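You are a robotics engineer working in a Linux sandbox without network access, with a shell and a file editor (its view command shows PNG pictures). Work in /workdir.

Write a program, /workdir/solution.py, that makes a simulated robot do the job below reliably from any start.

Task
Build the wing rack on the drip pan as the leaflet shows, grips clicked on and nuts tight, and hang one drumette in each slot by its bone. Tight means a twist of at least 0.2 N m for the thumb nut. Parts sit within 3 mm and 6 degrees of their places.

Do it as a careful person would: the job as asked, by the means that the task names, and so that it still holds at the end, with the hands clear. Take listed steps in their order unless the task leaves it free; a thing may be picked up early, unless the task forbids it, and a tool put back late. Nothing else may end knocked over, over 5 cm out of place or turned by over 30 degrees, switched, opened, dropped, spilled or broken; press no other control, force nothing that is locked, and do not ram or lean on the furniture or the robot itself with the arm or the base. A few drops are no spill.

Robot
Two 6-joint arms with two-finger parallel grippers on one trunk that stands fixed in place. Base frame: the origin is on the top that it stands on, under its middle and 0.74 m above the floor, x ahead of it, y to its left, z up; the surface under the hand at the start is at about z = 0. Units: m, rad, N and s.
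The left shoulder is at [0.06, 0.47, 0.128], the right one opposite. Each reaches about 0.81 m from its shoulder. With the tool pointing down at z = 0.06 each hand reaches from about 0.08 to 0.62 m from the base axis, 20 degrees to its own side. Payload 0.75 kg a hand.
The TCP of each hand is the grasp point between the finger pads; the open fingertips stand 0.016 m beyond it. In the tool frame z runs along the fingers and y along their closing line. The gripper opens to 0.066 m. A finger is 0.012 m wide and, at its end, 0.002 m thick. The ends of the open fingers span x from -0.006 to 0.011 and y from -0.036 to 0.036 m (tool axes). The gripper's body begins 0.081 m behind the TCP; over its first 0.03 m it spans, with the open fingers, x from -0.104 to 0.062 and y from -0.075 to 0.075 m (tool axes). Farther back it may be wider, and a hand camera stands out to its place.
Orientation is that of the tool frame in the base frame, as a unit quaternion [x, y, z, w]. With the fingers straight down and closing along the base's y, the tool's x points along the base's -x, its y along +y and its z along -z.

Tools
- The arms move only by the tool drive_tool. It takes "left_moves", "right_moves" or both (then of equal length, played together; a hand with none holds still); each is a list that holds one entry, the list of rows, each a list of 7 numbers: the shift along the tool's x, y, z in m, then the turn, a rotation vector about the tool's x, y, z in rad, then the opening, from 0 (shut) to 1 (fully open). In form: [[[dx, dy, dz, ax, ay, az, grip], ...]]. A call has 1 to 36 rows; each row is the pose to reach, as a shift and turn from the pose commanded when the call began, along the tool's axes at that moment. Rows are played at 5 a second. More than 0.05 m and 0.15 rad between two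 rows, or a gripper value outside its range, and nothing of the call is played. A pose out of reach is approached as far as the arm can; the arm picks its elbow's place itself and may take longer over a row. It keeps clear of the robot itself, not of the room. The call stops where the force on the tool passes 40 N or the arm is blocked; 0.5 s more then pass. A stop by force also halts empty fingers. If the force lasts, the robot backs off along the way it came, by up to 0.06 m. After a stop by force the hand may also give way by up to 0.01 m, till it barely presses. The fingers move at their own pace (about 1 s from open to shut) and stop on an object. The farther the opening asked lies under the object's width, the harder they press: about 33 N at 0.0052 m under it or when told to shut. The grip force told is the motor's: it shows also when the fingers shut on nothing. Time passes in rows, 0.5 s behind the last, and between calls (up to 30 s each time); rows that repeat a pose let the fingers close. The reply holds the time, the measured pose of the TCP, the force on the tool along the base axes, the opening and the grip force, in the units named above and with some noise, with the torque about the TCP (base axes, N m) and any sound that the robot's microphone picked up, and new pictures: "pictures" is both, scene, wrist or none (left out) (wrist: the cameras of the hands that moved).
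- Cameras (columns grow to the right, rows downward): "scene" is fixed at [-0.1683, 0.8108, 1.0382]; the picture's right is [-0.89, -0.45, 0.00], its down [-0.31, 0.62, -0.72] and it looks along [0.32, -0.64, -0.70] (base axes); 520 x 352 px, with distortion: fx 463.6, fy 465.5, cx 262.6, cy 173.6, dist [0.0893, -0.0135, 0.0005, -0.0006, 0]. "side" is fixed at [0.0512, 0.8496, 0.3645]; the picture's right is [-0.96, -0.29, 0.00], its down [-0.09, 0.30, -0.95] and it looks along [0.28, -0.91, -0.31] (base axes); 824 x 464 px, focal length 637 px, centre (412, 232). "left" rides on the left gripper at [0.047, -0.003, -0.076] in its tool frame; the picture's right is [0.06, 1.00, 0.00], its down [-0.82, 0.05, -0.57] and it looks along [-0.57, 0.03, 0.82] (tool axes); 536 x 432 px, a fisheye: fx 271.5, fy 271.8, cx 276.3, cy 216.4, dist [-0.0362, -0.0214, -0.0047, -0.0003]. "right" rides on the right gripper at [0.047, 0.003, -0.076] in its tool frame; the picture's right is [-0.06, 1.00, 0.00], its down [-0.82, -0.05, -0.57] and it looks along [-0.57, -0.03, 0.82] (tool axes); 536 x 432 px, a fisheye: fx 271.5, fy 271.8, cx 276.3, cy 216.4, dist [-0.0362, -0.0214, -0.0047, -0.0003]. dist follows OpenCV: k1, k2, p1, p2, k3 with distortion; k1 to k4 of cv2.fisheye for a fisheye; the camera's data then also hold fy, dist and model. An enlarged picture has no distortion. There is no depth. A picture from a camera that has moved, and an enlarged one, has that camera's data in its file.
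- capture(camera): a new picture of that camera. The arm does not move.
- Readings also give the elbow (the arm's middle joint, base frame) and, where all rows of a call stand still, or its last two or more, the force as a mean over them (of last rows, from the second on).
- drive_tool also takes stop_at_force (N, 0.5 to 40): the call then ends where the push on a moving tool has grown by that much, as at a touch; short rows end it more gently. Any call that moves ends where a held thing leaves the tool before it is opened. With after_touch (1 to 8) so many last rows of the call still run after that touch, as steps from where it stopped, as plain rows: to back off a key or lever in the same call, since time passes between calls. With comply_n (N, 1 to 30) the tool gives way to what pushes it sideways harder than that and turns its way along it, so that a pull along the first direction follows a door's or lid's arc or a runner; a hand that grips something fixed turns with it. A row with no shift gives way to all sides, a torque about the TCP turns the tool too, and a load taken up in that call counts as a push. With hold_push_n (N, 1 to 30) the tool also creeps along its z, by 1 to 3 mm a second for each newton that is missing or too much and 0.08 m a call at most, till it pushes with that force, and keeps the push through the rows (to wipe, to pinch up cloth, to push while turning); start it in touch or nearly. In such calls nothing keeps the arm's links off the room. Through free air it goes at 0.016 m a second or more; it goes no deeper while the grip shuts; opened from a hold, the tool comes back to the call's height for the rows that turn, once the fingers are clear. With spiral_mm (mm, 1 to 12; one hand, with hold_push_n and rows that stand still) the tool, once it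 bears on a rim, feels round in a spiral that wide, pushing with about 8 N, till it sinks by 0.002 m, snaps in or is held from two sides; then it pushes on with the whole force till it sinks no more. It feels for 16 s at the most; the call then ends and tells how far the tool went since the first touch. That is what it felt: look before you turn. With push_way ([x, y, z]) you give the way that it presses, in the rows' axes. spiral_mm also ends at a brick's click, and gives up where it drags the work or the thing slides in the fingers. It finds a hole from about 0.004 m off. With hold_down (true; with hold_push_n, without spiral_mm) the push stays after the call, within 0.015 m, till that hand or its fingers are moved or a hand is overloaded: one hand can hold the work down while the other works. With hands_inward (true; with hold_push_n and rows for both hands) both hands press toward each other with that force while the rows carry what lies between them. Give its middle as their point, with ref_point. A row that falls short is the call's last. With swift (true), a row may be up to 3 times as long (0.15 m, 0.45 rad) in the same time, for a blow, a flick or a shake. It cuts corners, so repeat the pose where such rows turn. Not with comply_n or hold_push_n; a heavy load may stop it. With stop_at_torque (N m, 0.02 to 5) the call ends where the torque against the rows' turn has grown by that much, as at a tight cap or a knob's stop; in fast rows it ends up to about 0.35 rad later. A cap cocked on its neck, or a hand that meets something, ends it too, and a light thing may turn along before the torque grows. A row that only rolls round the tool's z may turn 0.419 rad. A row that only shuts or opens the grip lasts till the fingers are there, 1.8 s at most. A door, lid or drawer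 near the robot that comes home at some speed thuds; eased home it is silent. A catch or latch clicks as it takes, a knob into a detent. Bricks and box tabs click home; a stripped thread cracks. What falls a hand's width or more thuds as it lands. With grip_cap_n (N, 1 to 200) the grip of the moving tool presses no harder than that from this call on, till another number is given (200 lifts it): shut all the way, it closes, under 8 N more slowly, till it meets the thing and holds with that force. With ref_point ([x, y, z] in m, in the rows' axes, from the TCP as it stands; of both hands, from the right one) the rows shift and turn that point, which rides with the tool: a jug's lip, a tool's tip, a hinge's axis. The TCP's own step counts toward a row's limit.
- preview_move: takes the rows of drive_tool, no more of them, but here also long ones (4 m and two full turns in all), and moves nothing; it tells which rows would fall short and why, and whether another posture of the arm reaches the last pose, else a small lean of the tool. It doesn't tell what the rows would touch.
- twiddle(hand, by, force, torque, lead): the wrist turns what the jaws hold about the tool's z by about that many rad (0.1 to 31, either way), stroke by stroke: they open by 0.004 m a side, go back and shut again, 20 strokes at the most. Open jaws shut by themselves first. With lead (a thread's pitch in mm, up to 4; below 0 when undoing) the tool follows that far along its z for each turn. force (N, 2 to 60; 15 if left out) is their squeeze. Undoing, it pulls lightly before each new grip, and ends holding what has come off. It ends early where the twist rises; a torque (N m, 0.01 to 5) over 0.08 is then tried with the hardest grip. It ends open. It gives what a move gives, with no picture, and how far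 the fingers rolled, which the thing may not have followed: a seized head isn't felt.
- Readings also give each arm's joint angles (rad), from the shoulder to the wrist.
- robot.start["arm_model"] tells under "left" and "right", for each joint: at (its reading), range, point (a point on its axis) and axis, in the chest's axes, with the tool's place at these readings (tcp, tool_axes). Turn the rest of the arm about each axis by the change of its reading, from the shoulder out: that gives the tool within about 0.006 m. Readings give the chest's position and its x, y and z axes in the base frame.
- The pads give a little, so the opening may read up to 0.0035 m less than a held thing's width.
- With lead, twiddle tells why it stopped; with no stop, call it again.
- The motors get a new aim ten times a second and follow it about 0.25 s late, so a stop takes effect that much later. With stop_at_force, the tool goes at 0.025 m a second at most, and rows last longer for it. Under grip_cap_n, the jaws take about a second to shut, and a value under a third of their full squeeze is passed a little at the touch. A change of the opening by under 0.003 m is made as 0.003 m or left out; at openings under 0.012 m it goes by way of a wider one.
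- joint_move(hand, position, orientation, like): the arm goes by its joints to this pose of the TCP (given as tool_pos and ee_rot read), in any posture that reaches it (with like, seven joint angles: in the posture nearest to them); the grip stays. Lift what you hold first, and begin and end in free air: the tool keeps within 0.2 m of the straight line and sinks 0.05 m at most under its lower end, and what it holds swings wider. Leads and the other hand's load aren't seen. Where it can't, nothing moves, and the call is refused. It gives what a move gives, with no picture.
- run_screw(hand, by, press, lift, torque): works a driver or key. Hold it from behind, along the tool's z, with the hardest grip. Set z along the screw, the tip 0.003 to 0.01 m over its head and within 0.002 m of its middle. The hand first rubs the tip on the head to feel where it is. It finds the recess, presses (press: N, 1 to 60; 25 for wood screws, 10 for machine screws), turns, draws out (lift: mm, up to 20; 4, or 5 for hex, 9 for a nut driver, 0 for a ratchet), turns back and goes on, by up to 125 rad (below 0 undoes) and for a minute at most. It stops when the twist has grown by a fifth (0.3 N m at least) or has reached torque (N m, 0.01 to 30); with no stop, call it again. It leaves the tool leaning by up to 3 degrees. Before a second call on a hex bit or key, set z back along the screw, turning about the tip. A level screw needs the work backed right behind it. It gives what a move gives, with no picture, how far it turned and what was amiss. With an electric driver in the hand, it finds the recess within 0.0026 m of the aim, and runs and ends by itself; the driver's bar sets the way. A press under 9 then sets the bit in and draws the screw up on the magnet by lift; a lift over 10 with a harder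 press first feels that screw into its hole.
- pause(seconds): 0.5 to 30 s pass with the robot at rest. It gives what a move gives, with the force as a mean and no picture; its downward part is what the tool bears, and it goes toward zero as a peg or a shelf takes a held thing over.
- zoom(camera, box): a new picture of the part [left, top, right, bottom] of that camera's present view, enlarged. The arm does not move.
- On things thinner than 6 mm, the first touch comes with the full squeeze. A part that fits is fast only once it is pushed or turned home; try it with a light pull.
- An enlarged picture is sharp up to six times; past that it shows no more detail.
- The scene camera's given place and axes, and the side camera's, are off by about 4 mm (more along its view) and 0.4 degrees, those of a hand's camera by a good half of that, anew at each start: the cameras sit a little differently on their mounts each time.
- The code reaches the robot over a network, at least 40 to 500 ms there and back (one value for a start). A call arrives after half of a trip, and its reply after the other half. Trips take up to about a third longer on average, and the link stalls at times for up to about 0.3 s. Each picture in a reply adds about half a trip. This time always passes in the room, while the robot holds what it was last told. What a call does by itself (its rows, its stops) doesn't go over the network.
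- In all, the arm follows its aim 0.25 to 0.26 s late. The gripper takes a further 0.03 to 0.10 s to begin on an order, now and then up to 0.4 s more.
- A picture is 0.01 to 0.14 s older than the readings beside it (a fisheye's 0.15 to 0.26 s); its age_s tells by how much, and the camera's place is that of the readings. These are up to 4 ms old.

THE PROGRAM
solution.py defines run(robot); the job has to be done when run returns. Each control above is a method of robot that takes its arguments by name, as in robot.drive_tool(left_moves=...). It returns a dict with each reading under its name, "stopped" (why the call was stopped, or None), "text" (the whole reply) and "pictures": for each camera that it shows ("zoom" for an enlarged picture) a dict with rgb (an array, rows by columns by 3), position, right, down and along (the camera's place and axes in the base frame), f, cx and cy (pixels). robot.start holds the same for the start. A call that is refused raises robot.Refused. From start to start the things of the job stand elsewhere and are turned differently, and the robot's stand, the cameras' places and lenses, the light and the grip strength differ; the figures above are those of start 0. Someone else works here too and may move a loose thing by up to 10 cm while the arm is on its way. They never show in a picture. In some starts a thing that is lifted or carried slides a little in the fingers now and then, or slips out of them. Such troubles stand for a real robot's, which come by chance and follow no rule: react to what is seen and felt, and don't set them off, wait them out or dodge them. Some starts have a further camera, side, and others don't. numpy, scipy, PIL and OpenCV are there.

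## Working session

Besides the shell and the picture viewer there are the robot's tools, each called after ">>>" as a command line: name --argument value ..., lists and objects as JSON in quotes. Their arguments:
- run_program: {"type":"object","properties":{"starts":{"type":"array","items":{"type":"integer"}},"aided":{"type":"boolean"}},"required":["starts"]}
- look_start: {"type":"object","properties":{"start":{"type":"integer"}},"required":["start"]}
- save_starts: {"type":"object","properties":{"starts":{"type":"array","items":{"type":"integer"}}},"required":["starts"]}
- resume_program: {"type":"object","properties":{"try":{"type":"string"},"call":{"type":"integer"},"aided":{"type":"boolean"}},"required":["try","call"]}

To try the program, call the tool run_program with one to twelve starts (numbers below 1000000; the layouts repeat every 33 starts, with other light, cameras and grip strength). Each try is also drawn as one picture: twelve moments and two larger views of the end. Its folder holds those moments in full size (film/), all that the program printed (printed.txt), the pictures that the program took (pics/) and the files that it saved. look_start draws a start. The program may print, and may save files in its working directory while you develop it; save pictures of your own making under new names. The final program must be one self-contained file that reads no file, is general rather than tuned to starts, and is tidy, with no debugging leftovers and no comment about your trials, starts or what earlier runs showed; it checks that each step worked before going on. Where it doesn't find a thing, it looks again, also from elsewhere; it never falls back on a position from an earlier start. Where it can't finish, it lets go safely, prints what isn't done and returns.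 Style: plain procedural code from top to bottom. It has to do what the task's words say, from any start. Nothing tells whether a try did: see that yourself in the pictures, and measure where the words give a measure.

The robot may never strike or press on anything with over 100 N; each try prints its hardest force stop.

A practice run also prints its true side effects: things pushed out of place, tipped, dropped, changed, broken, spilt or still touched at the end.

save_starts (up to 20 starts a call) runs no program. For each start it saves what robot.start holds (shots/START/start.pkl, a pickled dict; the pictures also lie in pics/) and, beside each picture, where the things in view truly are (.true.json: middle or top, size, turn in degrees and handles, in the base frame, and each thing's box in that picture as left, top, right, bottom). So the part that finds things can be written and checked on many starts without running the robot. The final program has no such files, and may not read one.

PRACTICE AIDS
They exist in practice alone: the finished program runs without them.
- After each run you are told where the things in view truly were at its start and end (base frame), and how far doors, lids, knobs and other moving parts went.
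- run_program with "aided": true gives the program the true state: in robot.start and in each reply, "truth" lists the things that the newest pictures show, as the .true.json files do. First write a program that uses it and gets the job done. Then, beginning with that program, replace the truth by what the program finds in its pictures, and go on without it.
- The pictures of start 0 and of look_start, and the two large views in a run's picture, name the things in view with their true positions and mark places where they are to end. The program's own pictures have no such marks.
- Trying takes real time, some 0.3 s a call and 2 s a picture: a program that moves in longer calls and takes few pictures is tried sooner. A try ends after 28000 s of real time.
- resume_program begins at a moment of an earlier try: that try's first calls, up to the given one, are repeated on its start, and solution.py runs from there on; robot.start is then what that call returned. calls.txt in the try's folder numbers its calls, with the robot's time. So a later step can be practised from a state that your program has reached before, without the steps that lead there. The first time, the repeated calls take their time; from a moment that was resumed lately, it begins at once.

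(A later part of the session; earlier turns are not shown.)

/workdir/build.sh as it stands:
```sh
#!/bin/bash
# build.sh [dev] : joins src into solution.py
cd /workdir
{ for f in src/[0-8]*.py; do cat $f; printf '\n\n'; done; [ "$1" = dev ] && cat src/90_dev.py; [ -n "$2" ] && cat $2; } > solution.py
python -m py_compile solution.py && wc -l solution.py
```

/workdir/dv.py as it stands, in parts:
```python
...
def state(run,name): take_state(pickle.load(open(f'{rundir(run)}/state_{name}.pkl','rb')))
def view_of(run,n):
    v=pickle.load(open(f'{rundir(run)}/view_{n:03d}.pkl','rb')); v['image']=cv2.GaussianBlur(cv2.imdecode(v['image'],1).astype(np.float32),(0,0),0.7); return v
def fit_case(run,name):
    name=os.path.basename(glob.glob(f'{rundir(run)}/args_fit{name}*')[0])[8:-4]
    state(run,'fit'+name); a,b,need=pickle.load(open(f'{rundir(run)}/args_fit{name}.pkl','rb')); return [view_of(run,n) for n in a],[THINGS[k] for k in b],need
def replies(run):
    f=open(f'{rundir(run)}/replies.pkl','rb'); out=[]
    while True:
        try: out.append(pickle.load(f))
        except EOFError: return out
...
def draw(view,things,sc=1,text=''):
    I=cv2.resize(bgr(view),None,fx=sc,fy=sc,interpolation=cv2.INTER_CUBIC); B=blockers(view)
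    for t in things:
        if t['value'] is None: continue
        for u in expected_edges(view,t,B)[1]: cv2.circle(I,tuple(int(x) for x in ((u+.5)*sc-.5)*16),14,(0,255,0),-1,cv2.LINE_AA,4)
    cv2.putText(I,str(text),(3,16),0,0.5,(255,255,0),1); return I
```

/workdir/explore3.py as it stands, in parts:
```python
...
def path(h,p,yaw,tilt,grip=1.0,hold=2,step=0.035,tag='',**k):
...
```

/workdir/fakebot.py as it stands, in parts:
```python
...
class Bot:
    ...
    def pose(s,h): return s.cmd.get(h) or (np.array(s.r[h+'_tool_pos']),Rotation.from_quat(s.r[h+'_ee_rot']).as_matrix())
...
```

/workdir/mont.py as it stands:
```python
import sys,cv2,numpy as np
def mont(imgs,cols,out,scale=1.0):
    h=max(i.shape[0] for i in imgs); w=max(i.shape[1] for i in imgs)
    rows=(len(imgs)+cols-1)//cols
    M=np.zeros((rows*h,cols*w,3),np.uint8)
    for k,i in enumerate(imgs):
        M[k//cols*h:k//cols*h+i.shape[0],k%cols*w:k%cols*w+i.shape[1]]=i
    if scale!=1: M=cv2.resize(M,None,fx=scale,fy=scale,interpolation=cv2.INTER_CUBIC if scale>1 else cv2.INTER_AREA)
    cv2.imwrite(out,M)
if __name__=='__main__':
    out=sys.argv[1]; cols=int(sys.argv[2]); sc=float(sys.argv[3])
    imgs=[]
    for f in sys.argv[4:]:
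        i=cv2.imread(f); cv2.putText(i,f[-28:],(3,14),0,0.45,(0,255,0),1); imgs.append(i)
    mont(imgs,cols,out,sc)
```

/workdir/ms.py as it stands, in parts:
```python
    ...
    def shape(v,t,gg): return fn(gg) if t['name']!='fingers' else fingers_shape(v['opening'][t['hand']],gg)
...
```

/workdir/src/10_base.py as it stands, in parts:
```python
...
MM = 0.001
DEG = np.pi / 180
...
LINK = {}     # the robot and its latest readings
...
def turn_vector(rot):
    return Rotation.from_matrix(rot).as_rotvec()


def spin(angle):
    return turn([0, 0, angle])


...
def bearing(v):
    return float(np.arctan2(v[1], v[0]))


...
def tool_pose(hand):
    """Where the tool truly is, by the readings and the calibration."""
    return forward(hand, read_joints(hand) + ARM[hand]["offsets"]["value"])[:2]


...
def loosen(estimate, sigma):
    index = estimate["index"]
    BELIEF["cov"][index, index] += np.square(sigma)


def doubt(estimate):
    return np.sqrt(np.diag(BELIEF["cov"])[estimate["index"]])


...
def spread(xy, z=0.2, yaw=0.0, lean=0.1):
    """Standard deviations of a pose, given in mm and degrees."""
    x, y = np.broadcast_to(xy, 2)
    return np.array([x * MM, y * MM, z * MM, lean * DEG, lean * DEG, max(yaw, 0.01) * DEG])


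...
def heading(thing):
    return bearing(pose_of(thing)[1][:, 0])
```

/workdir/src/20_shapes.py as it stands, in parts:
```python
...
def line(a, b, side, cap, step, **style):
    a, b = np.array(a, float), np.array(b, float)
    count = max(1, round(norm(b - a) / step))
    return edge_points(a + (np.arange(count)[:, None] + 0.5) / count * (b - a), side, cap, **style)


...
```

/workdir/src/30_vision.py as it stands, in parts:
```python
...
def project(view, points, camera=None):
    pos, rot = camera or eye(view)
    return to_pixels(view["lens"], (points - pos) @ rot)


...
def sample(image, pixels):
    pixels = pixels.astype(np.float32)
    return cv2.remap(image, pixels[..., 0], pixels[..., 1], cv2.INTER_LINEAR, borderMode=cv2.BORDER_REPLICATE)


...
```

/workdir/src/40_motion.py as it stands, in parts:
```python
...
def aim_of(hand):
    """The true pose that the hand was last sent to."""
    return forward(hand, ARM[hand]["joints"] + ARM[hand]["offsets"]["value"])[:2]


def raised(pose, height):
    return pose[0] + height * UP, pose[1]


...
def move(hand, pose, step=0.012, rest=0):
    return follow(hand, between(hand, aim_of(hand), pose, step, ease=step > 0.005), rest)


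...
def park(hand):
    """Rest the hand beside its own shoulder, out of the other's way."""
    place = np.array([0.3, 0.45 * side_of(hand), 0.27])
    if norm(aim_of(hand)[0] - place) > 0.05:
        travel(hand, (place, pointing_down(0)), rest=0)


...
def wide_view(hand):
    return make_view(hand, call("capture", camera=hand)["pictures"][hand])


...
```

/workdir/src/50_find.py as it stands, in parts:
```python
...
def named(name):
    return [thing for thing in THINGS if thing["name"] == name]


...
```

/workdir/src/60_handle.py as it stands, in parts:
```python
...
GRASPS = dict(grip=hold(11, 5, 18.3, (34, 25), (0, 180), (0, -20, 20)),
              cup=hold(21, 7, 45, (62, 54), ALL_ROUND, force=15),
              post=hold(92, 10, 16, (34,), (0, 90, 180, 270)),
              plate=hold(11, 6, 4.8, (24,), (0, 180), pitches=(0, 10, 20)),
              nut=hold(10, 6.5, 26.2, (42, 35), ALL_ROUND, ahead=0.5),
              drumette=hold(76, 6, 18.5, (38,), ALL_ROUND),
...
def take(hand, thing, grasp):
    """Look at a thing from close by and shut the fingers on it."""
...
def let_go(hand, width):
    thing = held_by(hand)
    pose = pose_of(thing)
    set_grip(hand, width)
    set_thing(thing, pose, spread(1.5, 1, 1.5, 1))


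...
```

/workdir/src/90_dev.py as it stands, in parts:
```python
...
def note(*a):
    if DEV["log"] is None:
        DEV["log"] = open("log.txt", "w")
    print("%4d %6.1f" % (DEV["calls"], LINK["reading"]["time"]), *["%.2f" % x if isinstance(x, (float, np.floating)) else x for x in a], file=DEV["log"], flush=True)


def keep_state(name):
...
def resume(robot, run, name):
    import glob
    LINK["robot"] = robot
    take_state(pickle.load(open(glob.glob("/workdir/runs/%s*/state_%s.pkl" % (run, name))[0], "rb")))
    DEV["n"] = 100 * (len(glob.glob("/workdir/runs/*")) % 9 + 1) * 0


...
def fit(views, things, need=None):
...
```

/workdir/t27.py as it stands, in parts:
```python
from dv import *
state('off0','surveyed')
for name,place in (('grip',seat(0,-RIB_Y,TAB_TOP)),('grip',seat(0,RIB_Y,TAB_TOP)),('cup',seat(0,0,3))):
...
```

View /workdir/v/a.png

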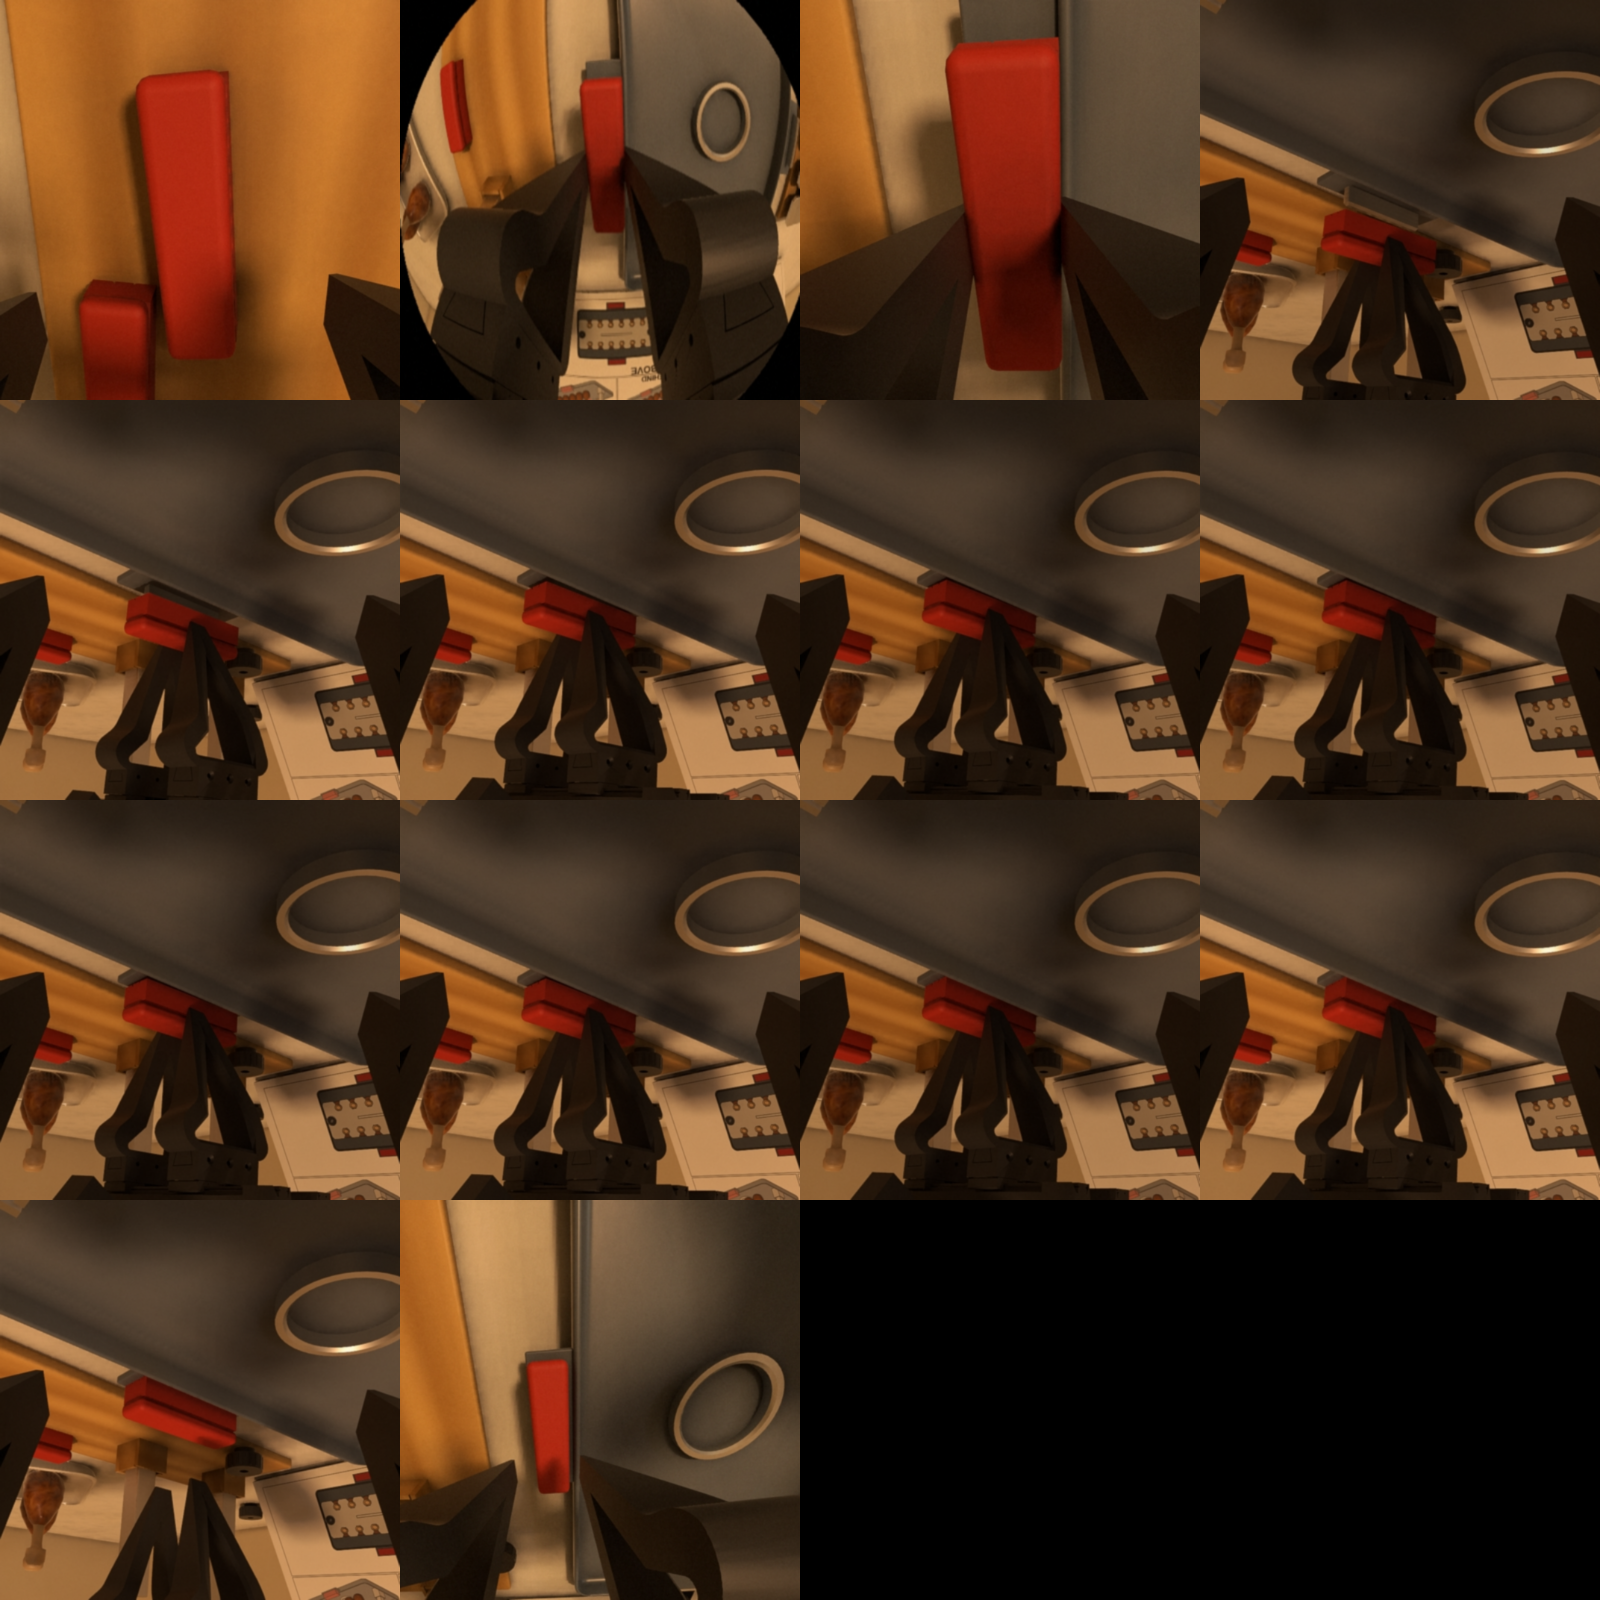

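```bash
cd /workdir/runs/012_start0 && ls fit*; python - <<'EOF'
import sys; sys.path.insert(0,'/workdir')
from dv import *
ims=[]
v,t,need=fit_case('012','003_2'); print(t[0]['value'][0]*1000, turn_vector(t[0]['value'][1])/DEG, doubt(t[0])*[1000,1000,1000,57,57,57]); ims.append(draw(v[0],t)); print(fit(v,t,0)); ims.append(draw(v[0],t)); print(t[0]['value'][0]*1000, turn_vector(t[0]['value'][1])/DEG)
v,t,need=fit_case('012','005_3'); fit(v,t,0); ims.append(draw(v[1],t))
v,t,need=fit_case('012','001_1'); print(len(v)); fit(v,t,0); 
for x in v: ims.append(draw(x,t,1))
mont(ims,3,'/workdir/v/a.png',1.0)
EOF
```

```text
fit_001_1_001.jpg
fit_001_1_002.jpg
fit_003_2_003.jpg
fit_005_3_004.jpg
fit_005_3_005.jpg
[ 283.   -240.15    4.22] [-6.6  -2.64  2.9 ] [4.09 4.05 1.75 1.77 2.77 3.05]
[0.35]
[ 281.63 -241.3     8.43] [-7.64 -4.77  4.45]
2
```

View /workdir/v/a.png

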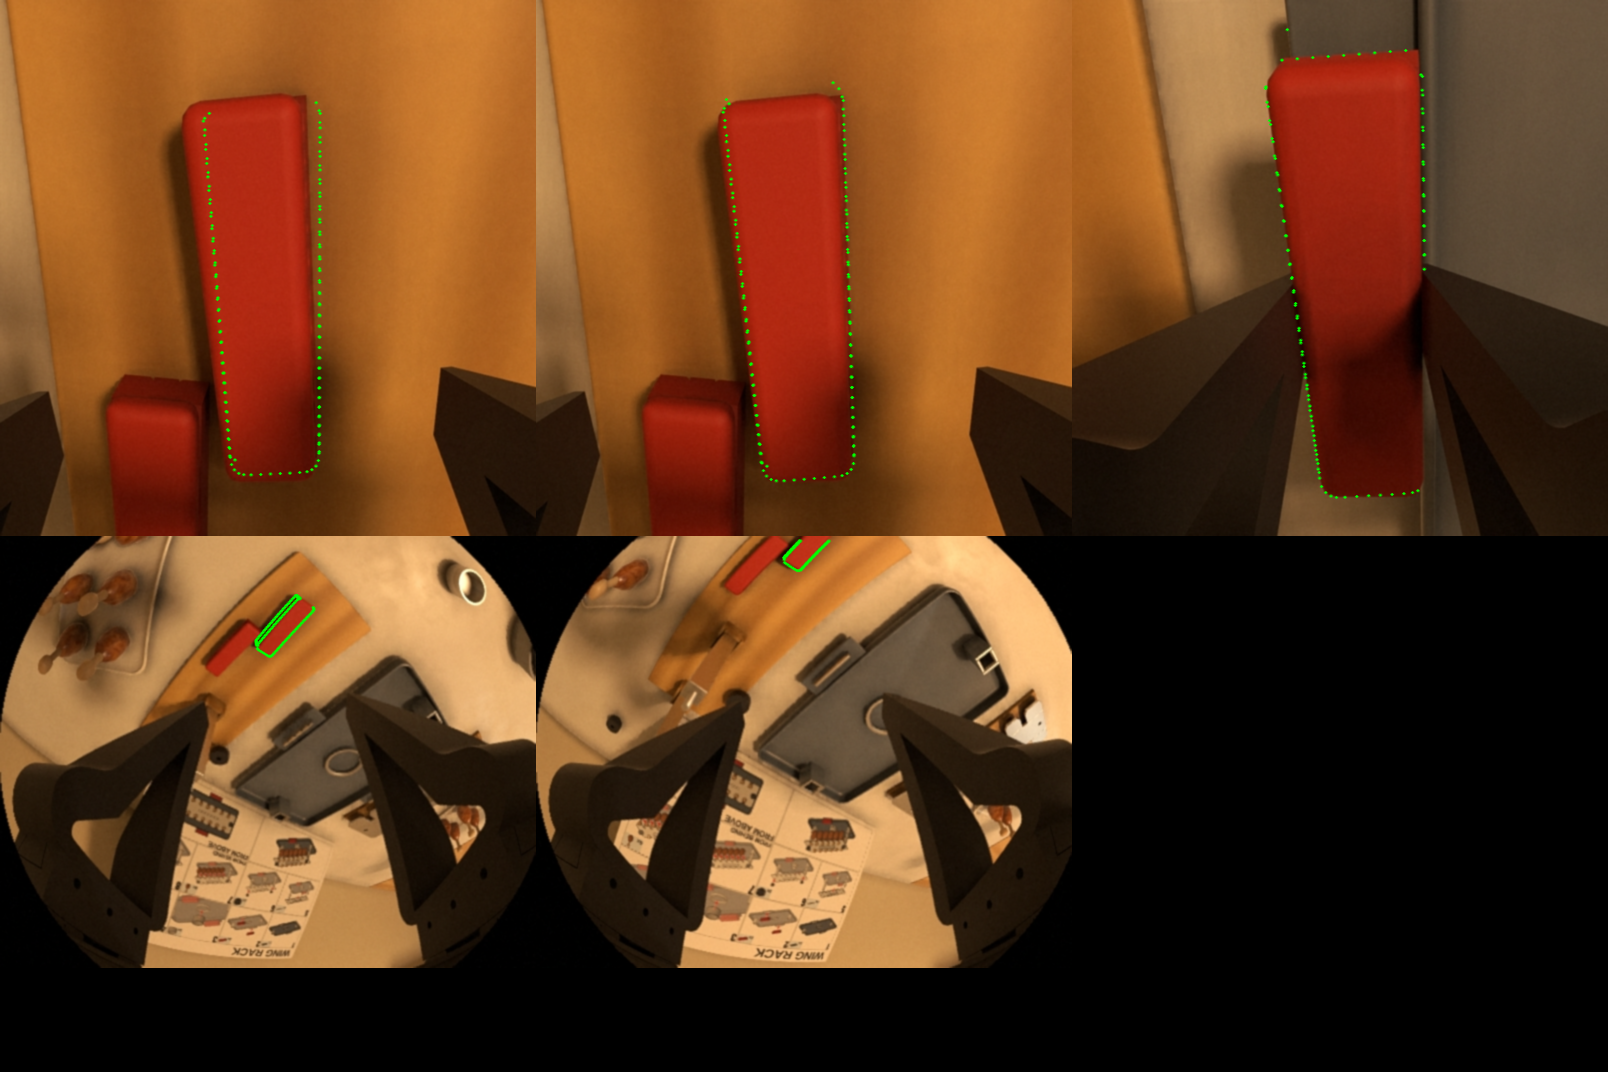

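```bash
cd /workdir && cat > x.py <<'EOF'
def _run(robot):
    resume(robot, "012", "end")
    pan = named("pan")[0]
    hand = "right"
    park("left")
    grasp = [g for g in GRASPS["pan"] if g["pitch"] == 0][0]
    note(grasp)
    take(hand, pan, grasp)
    keep_state("held")
    start = aim_of(hand)
    for k in range(1, 6):
        move(hand, (start[0] - [0.02 * k, 0, 0], start[1]), 0.005)
        note("pull", (tool_pose(hand)[0] - start[0]) * 1000, LINK["reading"][hand + "_ft_force"], LINK["reading"][hand + "_wrist_torque"])
    wide_view(hand)
    let_go(hand, 0.04)
    move(hand, raised(aim_of(hand), 0.1))
    loosen(pan, spread(5, 0, 3, 0))
    fit([wide_view(hand)], [pan], 0.3)
    note(pan["value"][0] * 1000, heading(pan) / DEG)
EOF
./build.sh dev x.py
```

```text
1564 solution.py
```

>>> resume_program --try "012_start0" --call 112

```text
start 0: the program ran to its end; ended at 236 s after 21 calls; force stops 0; side effects: none; picture: runs/013_start0/film.png
truly, at the start (base frame, m): drip pan middle [0.373, -0.04, 0.019], turned -90.0 degrees; steam cup middle [0.094, -0.151, 0.014], turned -116.0 degrees; rack post middle [0.416, -0.235, 0.07], turned -93.0 degrees; rack post middle [0.504, -0.24, 0.07], turned -93.0 degrees; slotted rack plate middle [0.321, 0.145, 0.03], turned -90.0 degrees; glazed drumette middle [0.192, 0.358, 0.047], turned 104.0 degrees; glazed drumette middle [0.207, 0.298, 0.047], turned 171.0 degrees; glazed drumette middle [0.256, 0.374, 0.047], turned -122.0 degrees; glazed drumette middle [0.272, 0.314, 0.047], turned -55.0 degrees; glazed drumette middle [0.321, 0.391, 0.047], turned 12.0 degrees; glazed drumette middle [0.336, 0.331, 0.047], turned 79.0 degrees; glazed drumette middle [0.285, -0.425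, 0.047], turned 144.0 degrees; glazed drumette middle [0.309, -0.482, 0.047], turned -149.0 degrees; glazed drumette middle [0.346, -0.4, 0.047], turned -82.0 degrees; glazed drumette middle [0.371, -0.456, 0.047], turned -15.0 degrees; glazed drumette middle [0.407, -0.373, 0.047], turned 52.0 degrees
truly, at the end (base frame, m): drip pan middle [0.284, -0.044, 0.019], turned -91.0 degrees; steam cup middle [0.094, -0.151, 0.014], turned -116.0 degrees; rack post middle [0.416, -0.235, 0.07], turned -93.0 degrees; rack post middle [0.504, -0.24, 0.07], turned -93.0 degrees; slotted rack plate middle [0.321, 0.145, 0.03], turned -90.0 degrees; glazed drumette middle [0.192, 0.358, 0.047], turned 104.0 degrees; glazed drumette middle [0.207, 0.298, 0.047], turned 171.0 degrees; glazed drumette middle [0.256, 0.374, 0.047], turned -122.0 degrees; glazed drumette middle [0.272, 0.314, 0.047], turned -55.0 degrees; glazed drumette middle [0.321, 0.391, 0.047], turned 12.0 degrees; glazed drumette middle [0.336, 0.331, 0.047], turned 79.0 degrees; glazed drumette middle [0.285, -0.425, 0.047], turned 144.0 degrees; glazed drumette middle [0.309, -0.482, 0.047], turned -149.0 degrees; glazed drumette middle [0.346, -0.4, 0.047], turned -82.0 degrees; glazed drumette middle [0.371, -0.456, 0.047], turned -15.0 degrees; glazed drumette middle [0.407, -0.373, 0.047], turned 52.0 degrees
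```

```bash
cd /workdir/runs/013_start0 && cut -c1-330 log.txt
```

```text
 113  209.2 {'pose': (array([-0.1,  0. ,  0. ]), array([[-1.,  0.,  0.],
       [ 0.,  1.,  0.],
       [ 0.,  0., -1.]])), 'pitch': 0, 'width': 0.0249, 'opening': 0.044, 'force': 200, 'cost': 17.0}
 115  213.3 fit 001_1 pan 0.67 d[-0.  -0.6 -0.1] r[-0.  -0.  -0.1] 
 124  224.4 take pan miss [0.2 0.3 0.9] width 24.40 force 33.20 moved [-0.3 -1.1 -1.4]
 124  224.4 state held
 125  225.8 pull [-9.2 -4.2 -1.6] [6.7, 4.6, -3.3] [0.04, -0.15, 0.17]
 126  227.3 pull [-28.5  -4.1  -1.6] [5.0, 3.2, -2.9] [0.14, -0.21, -0.03]
 127  228.7 pull [-48.   -3.4  -1.9] [5.9, 4.0, -1.6] [-0.22, 0.09, 0.01]
 128  230.2 pull [-68.8  -2.6  -1.9] [5.2, 3.8, -2.4] [-0.13, -0.08, 0.06]
 129  231.6 pull [-88.5  -2.7  -2.1] [4.4, 5.1, -3.3] [-0.02, -0.16, 0.05]
 133  235.8 fit 003_2 pan 0.73 d[-0.2  1.6 -0.7] r[0.6 0.5 0. ] 
 133  235.8 [279.3 -45.2  -0.2] -1.12
 133  235.8 end real 42.16 cpu 1.42
 133  235.8 state end
```

```bash
cd /workdir && cat > t28.py <<'EOF'
from dv import *
state('011','surveyed')
def rect(view,pose,z,xr,yr,sc=2.5):
    g=np.stack(np.meshgrid(np.arange(*xr,1/sc),np.arange(yr[1],yr[0],-1/sc)),-1)*MM
    P=np.dstack([g,np.full(g.shape[:2],0)])@pose[1].T+[*pose[0][:2],z*MM]
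    I=np.ascontiguousarray(sample(view['image'],project(view,P))[...,::-1]).clip(0,255).astype(np.uint8)
    for x in range(xr[0],xr[1],20): cv2.line(I,(int((x-xr[0])*sc),0),(int((x-xr[0])*sc),8),(255,255,0)); cv2.putText(I,str(x),(int((x-xr[0])*sc)-10,20),0,.33,(255,255,0))
    for y in range(yr[0],yr[1],20): cv2.line(I,(0,int((yr[1]-y)*sc)),(8,int((yr[1]-y)*sc)),(255,255,0)); cv2.putText(I,str(y),(10,int((yr[1]-y)*sc)+3),0,.33,(255,255,0))
    return I
a,b=sorted([p['value'][0] for p in named('post')],key=lambda p:p[0]); pose=((a+b)/2,spin(bearing(b-a))); print(pose[0],bearing(b-a)/DEG)
pl=named('plate')[0]['value']
mont([rect(view_of('011',n),pose,8,(-300,100),(-80,80),2) for n in (10,11)]+[rect(view_of('011',n),pl,z,(-200,200),(-80,80),2) for n,z in ((24,20),(25,20),(24,10),(25,10))],2,'v/a.png',1)
EOF
python t28.py
```

```text
[ 0.45 -0.24  0.01] -2.6868832179695192
```

View /workdir/v/a.png

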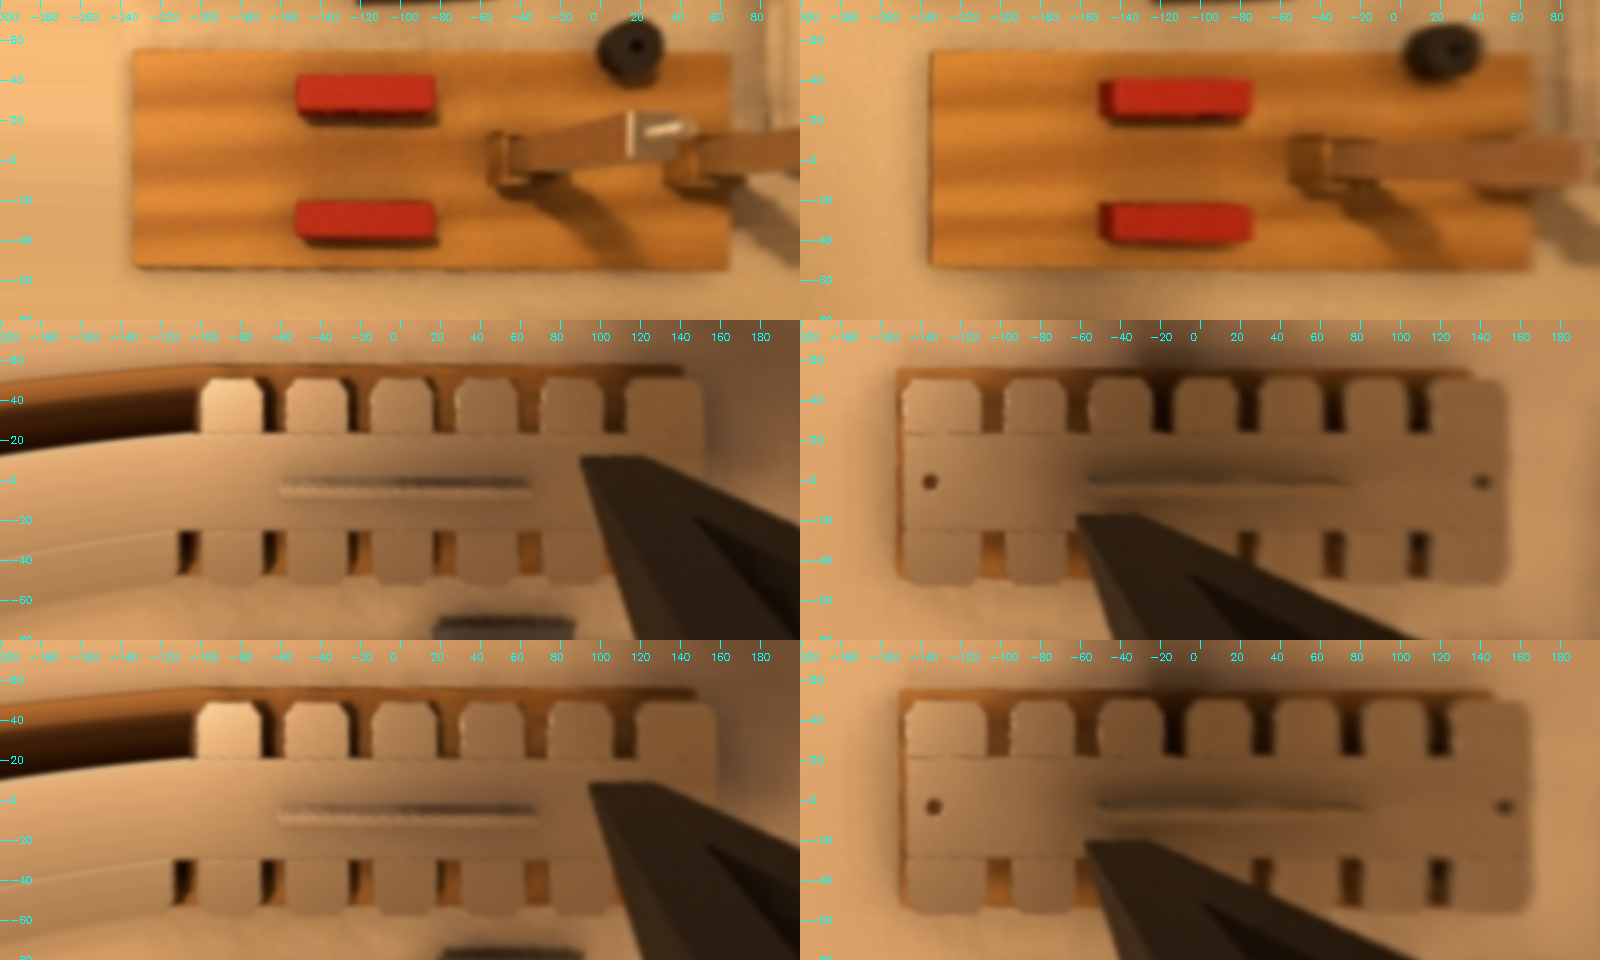

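```bash
cd /workdir && python - <<'EOF'
from dv import *
R=replies('012')
for n,c,a,r,_ in R:
    if n in (76,104): print(c,{k:v for k,v in a.items() if 'moves' not in k},list(r.keys())); print(r['text'])
EOF
cat runs/012_start0/calls.txt | sed -n '62,80p'
```

```text
drive_tool {'grip_cap_n': 200} ['stopped', 'text', 'time', 'left_tool_pos', 'left_ee_rot', 'left_ft_force', 'left_mean force', 'left_wrist_torque', 'left_grip_width', 'left_gripper_force', 'left_joint angles', 'left_elbow', 'right_tool_pos', 'right_ee_rot', 'right_ft_force', 'right_mean force', 'right_wrist_torque', 'right_grip_width', 'right_gripper_force', 'right_joint angles', 'right_elbow', "right joints allow a turn about the tool's z of", 'chest position', 'chest axes']
time: 164.9
left_tool_pos: [0.3038, 0.4527, 0.2715]
left_ee_rot: [0.017, 1.0, 0.01, 0.013]
left_ft_force: [0.8, -0.1, 0.3]
left_mean force: [0.48, -0.05, 0.16]
left_wrist_torque: [0.03, -0.02, 0.02]
left_grip_width: 0.0659
left_gripper_force: 0.0
left_joint angles: [0.087, -0.386, 0.0, 1.813, -0.019, 1.689, 0.051]
left_elbow: [0.003, 0.4751, 0.4279]
right_tool_pos: [0.2882, -0.2317, 0.0309]
right_ee_rot: [-0.049, 0.997, -0.045, 0.035]
right_ft_force: [1.8, 2.0, -1.0]
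right_mean force: [1.86, 1.66, -0.01]
right_wrist_torque: [0.06, -0.06, 0.04]
right_grip_width: 0.0166
right_gripper_force: 33.8
right_joint angles: [0.874, 0.134, 0.0, 2.114, -0.141, 0.918, 0.864]
right_elbow: [0.1241, -0.3941, 0.417]
right joints allow a turn about the tool's z of: [2.094, -3.84]
chest position: [0.0002, -0.0, 0.1279]
chest axes: [[1.0, 0.0, 0.0], [0.0, 1.0, 0.0], [0.0, 0.0, 1.0]]
drive_tool {} ['stopped', 'text', 'time', 'left_tool_pos', 'left_ee_rot', 'left_ft_force', 'left_wrist_torque', 'left_grip_width', 'left_gripper_force', 'left_joint angles', 'left_elbow', 'right_tool_pos', 'right_ee_rot', 'right_ft_force', 'right_wrist_torque', 'right_grip_width', 'right_gripper_force', 'right_joint angles', 'right_elbow', "right joints allow a turn about the tool's z of", 'chest position', 'chest axes', 'heard']
time: 197.9
left_tool_pos: [0.2714, -0.0227, 0.1014]
left_ee_rot: [0.42, 0.837, -0.146, 0.32]
left_ft_force: [0.1, 0.6, -0.5]
left_wrist_torque: [0.0, 0.0, 0.01]
left_grip_width: 0.0659
left_gripper_force: 0.0
left_joint angles: [1.251, 0.309, 0.0, 1.761, -0.562, 0.449, 0.754]
left_elbow: [0.1059, 0.33, 0.396]
right_tool_pos: [0.3742, -0.1338, 0.0381]
right_ee_rot: [-0.005, 1.0, 0.02, 0.022]
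right_ft_force: [1.7, 2.5, 16.0]
right_wrist_torque: [-0.06, -0.13, -0.1]
right_grip_width: 0.017
right_gripper_force: 33.0
right_joint angles: [0.82, 0.438, 0.0, 1.606, -0.003, 1.038, 0.812]
right_elbow: [0.184, -0.3369, 0.374]
right joints allow a turn about the tool's z of: [2.094, -3.84]
chest position: [0.0002, -0.0, 0.1279]
chest axes: [[1.0, 0.0, 0.0002], [0.0, 1.0, -0.0001], [-0.0002, 0.0001, 1.0]]
heard: snap
62 109.0 s drive_tool
63 145.8 s drive_tool
64 146.0 s zoom
65 151.2 s drive_tool
66 151.3 s capture
67 153.4 s drive_tool
68 153.5 s capture
69 157.3 s drive_tool
70 157.4 s zoom
71 159.3 s drive_tool
72 160.3 s drive_tool
73 161.5 s drive_tool
74 162.6 s drive_tool
75 163.6 s drive_tool
76 164.9 s drive_tool
77 166.3 s drive_tool
78 171.2 s drive_tool
79 171.3 s capture
80 171.5 s zoom
```

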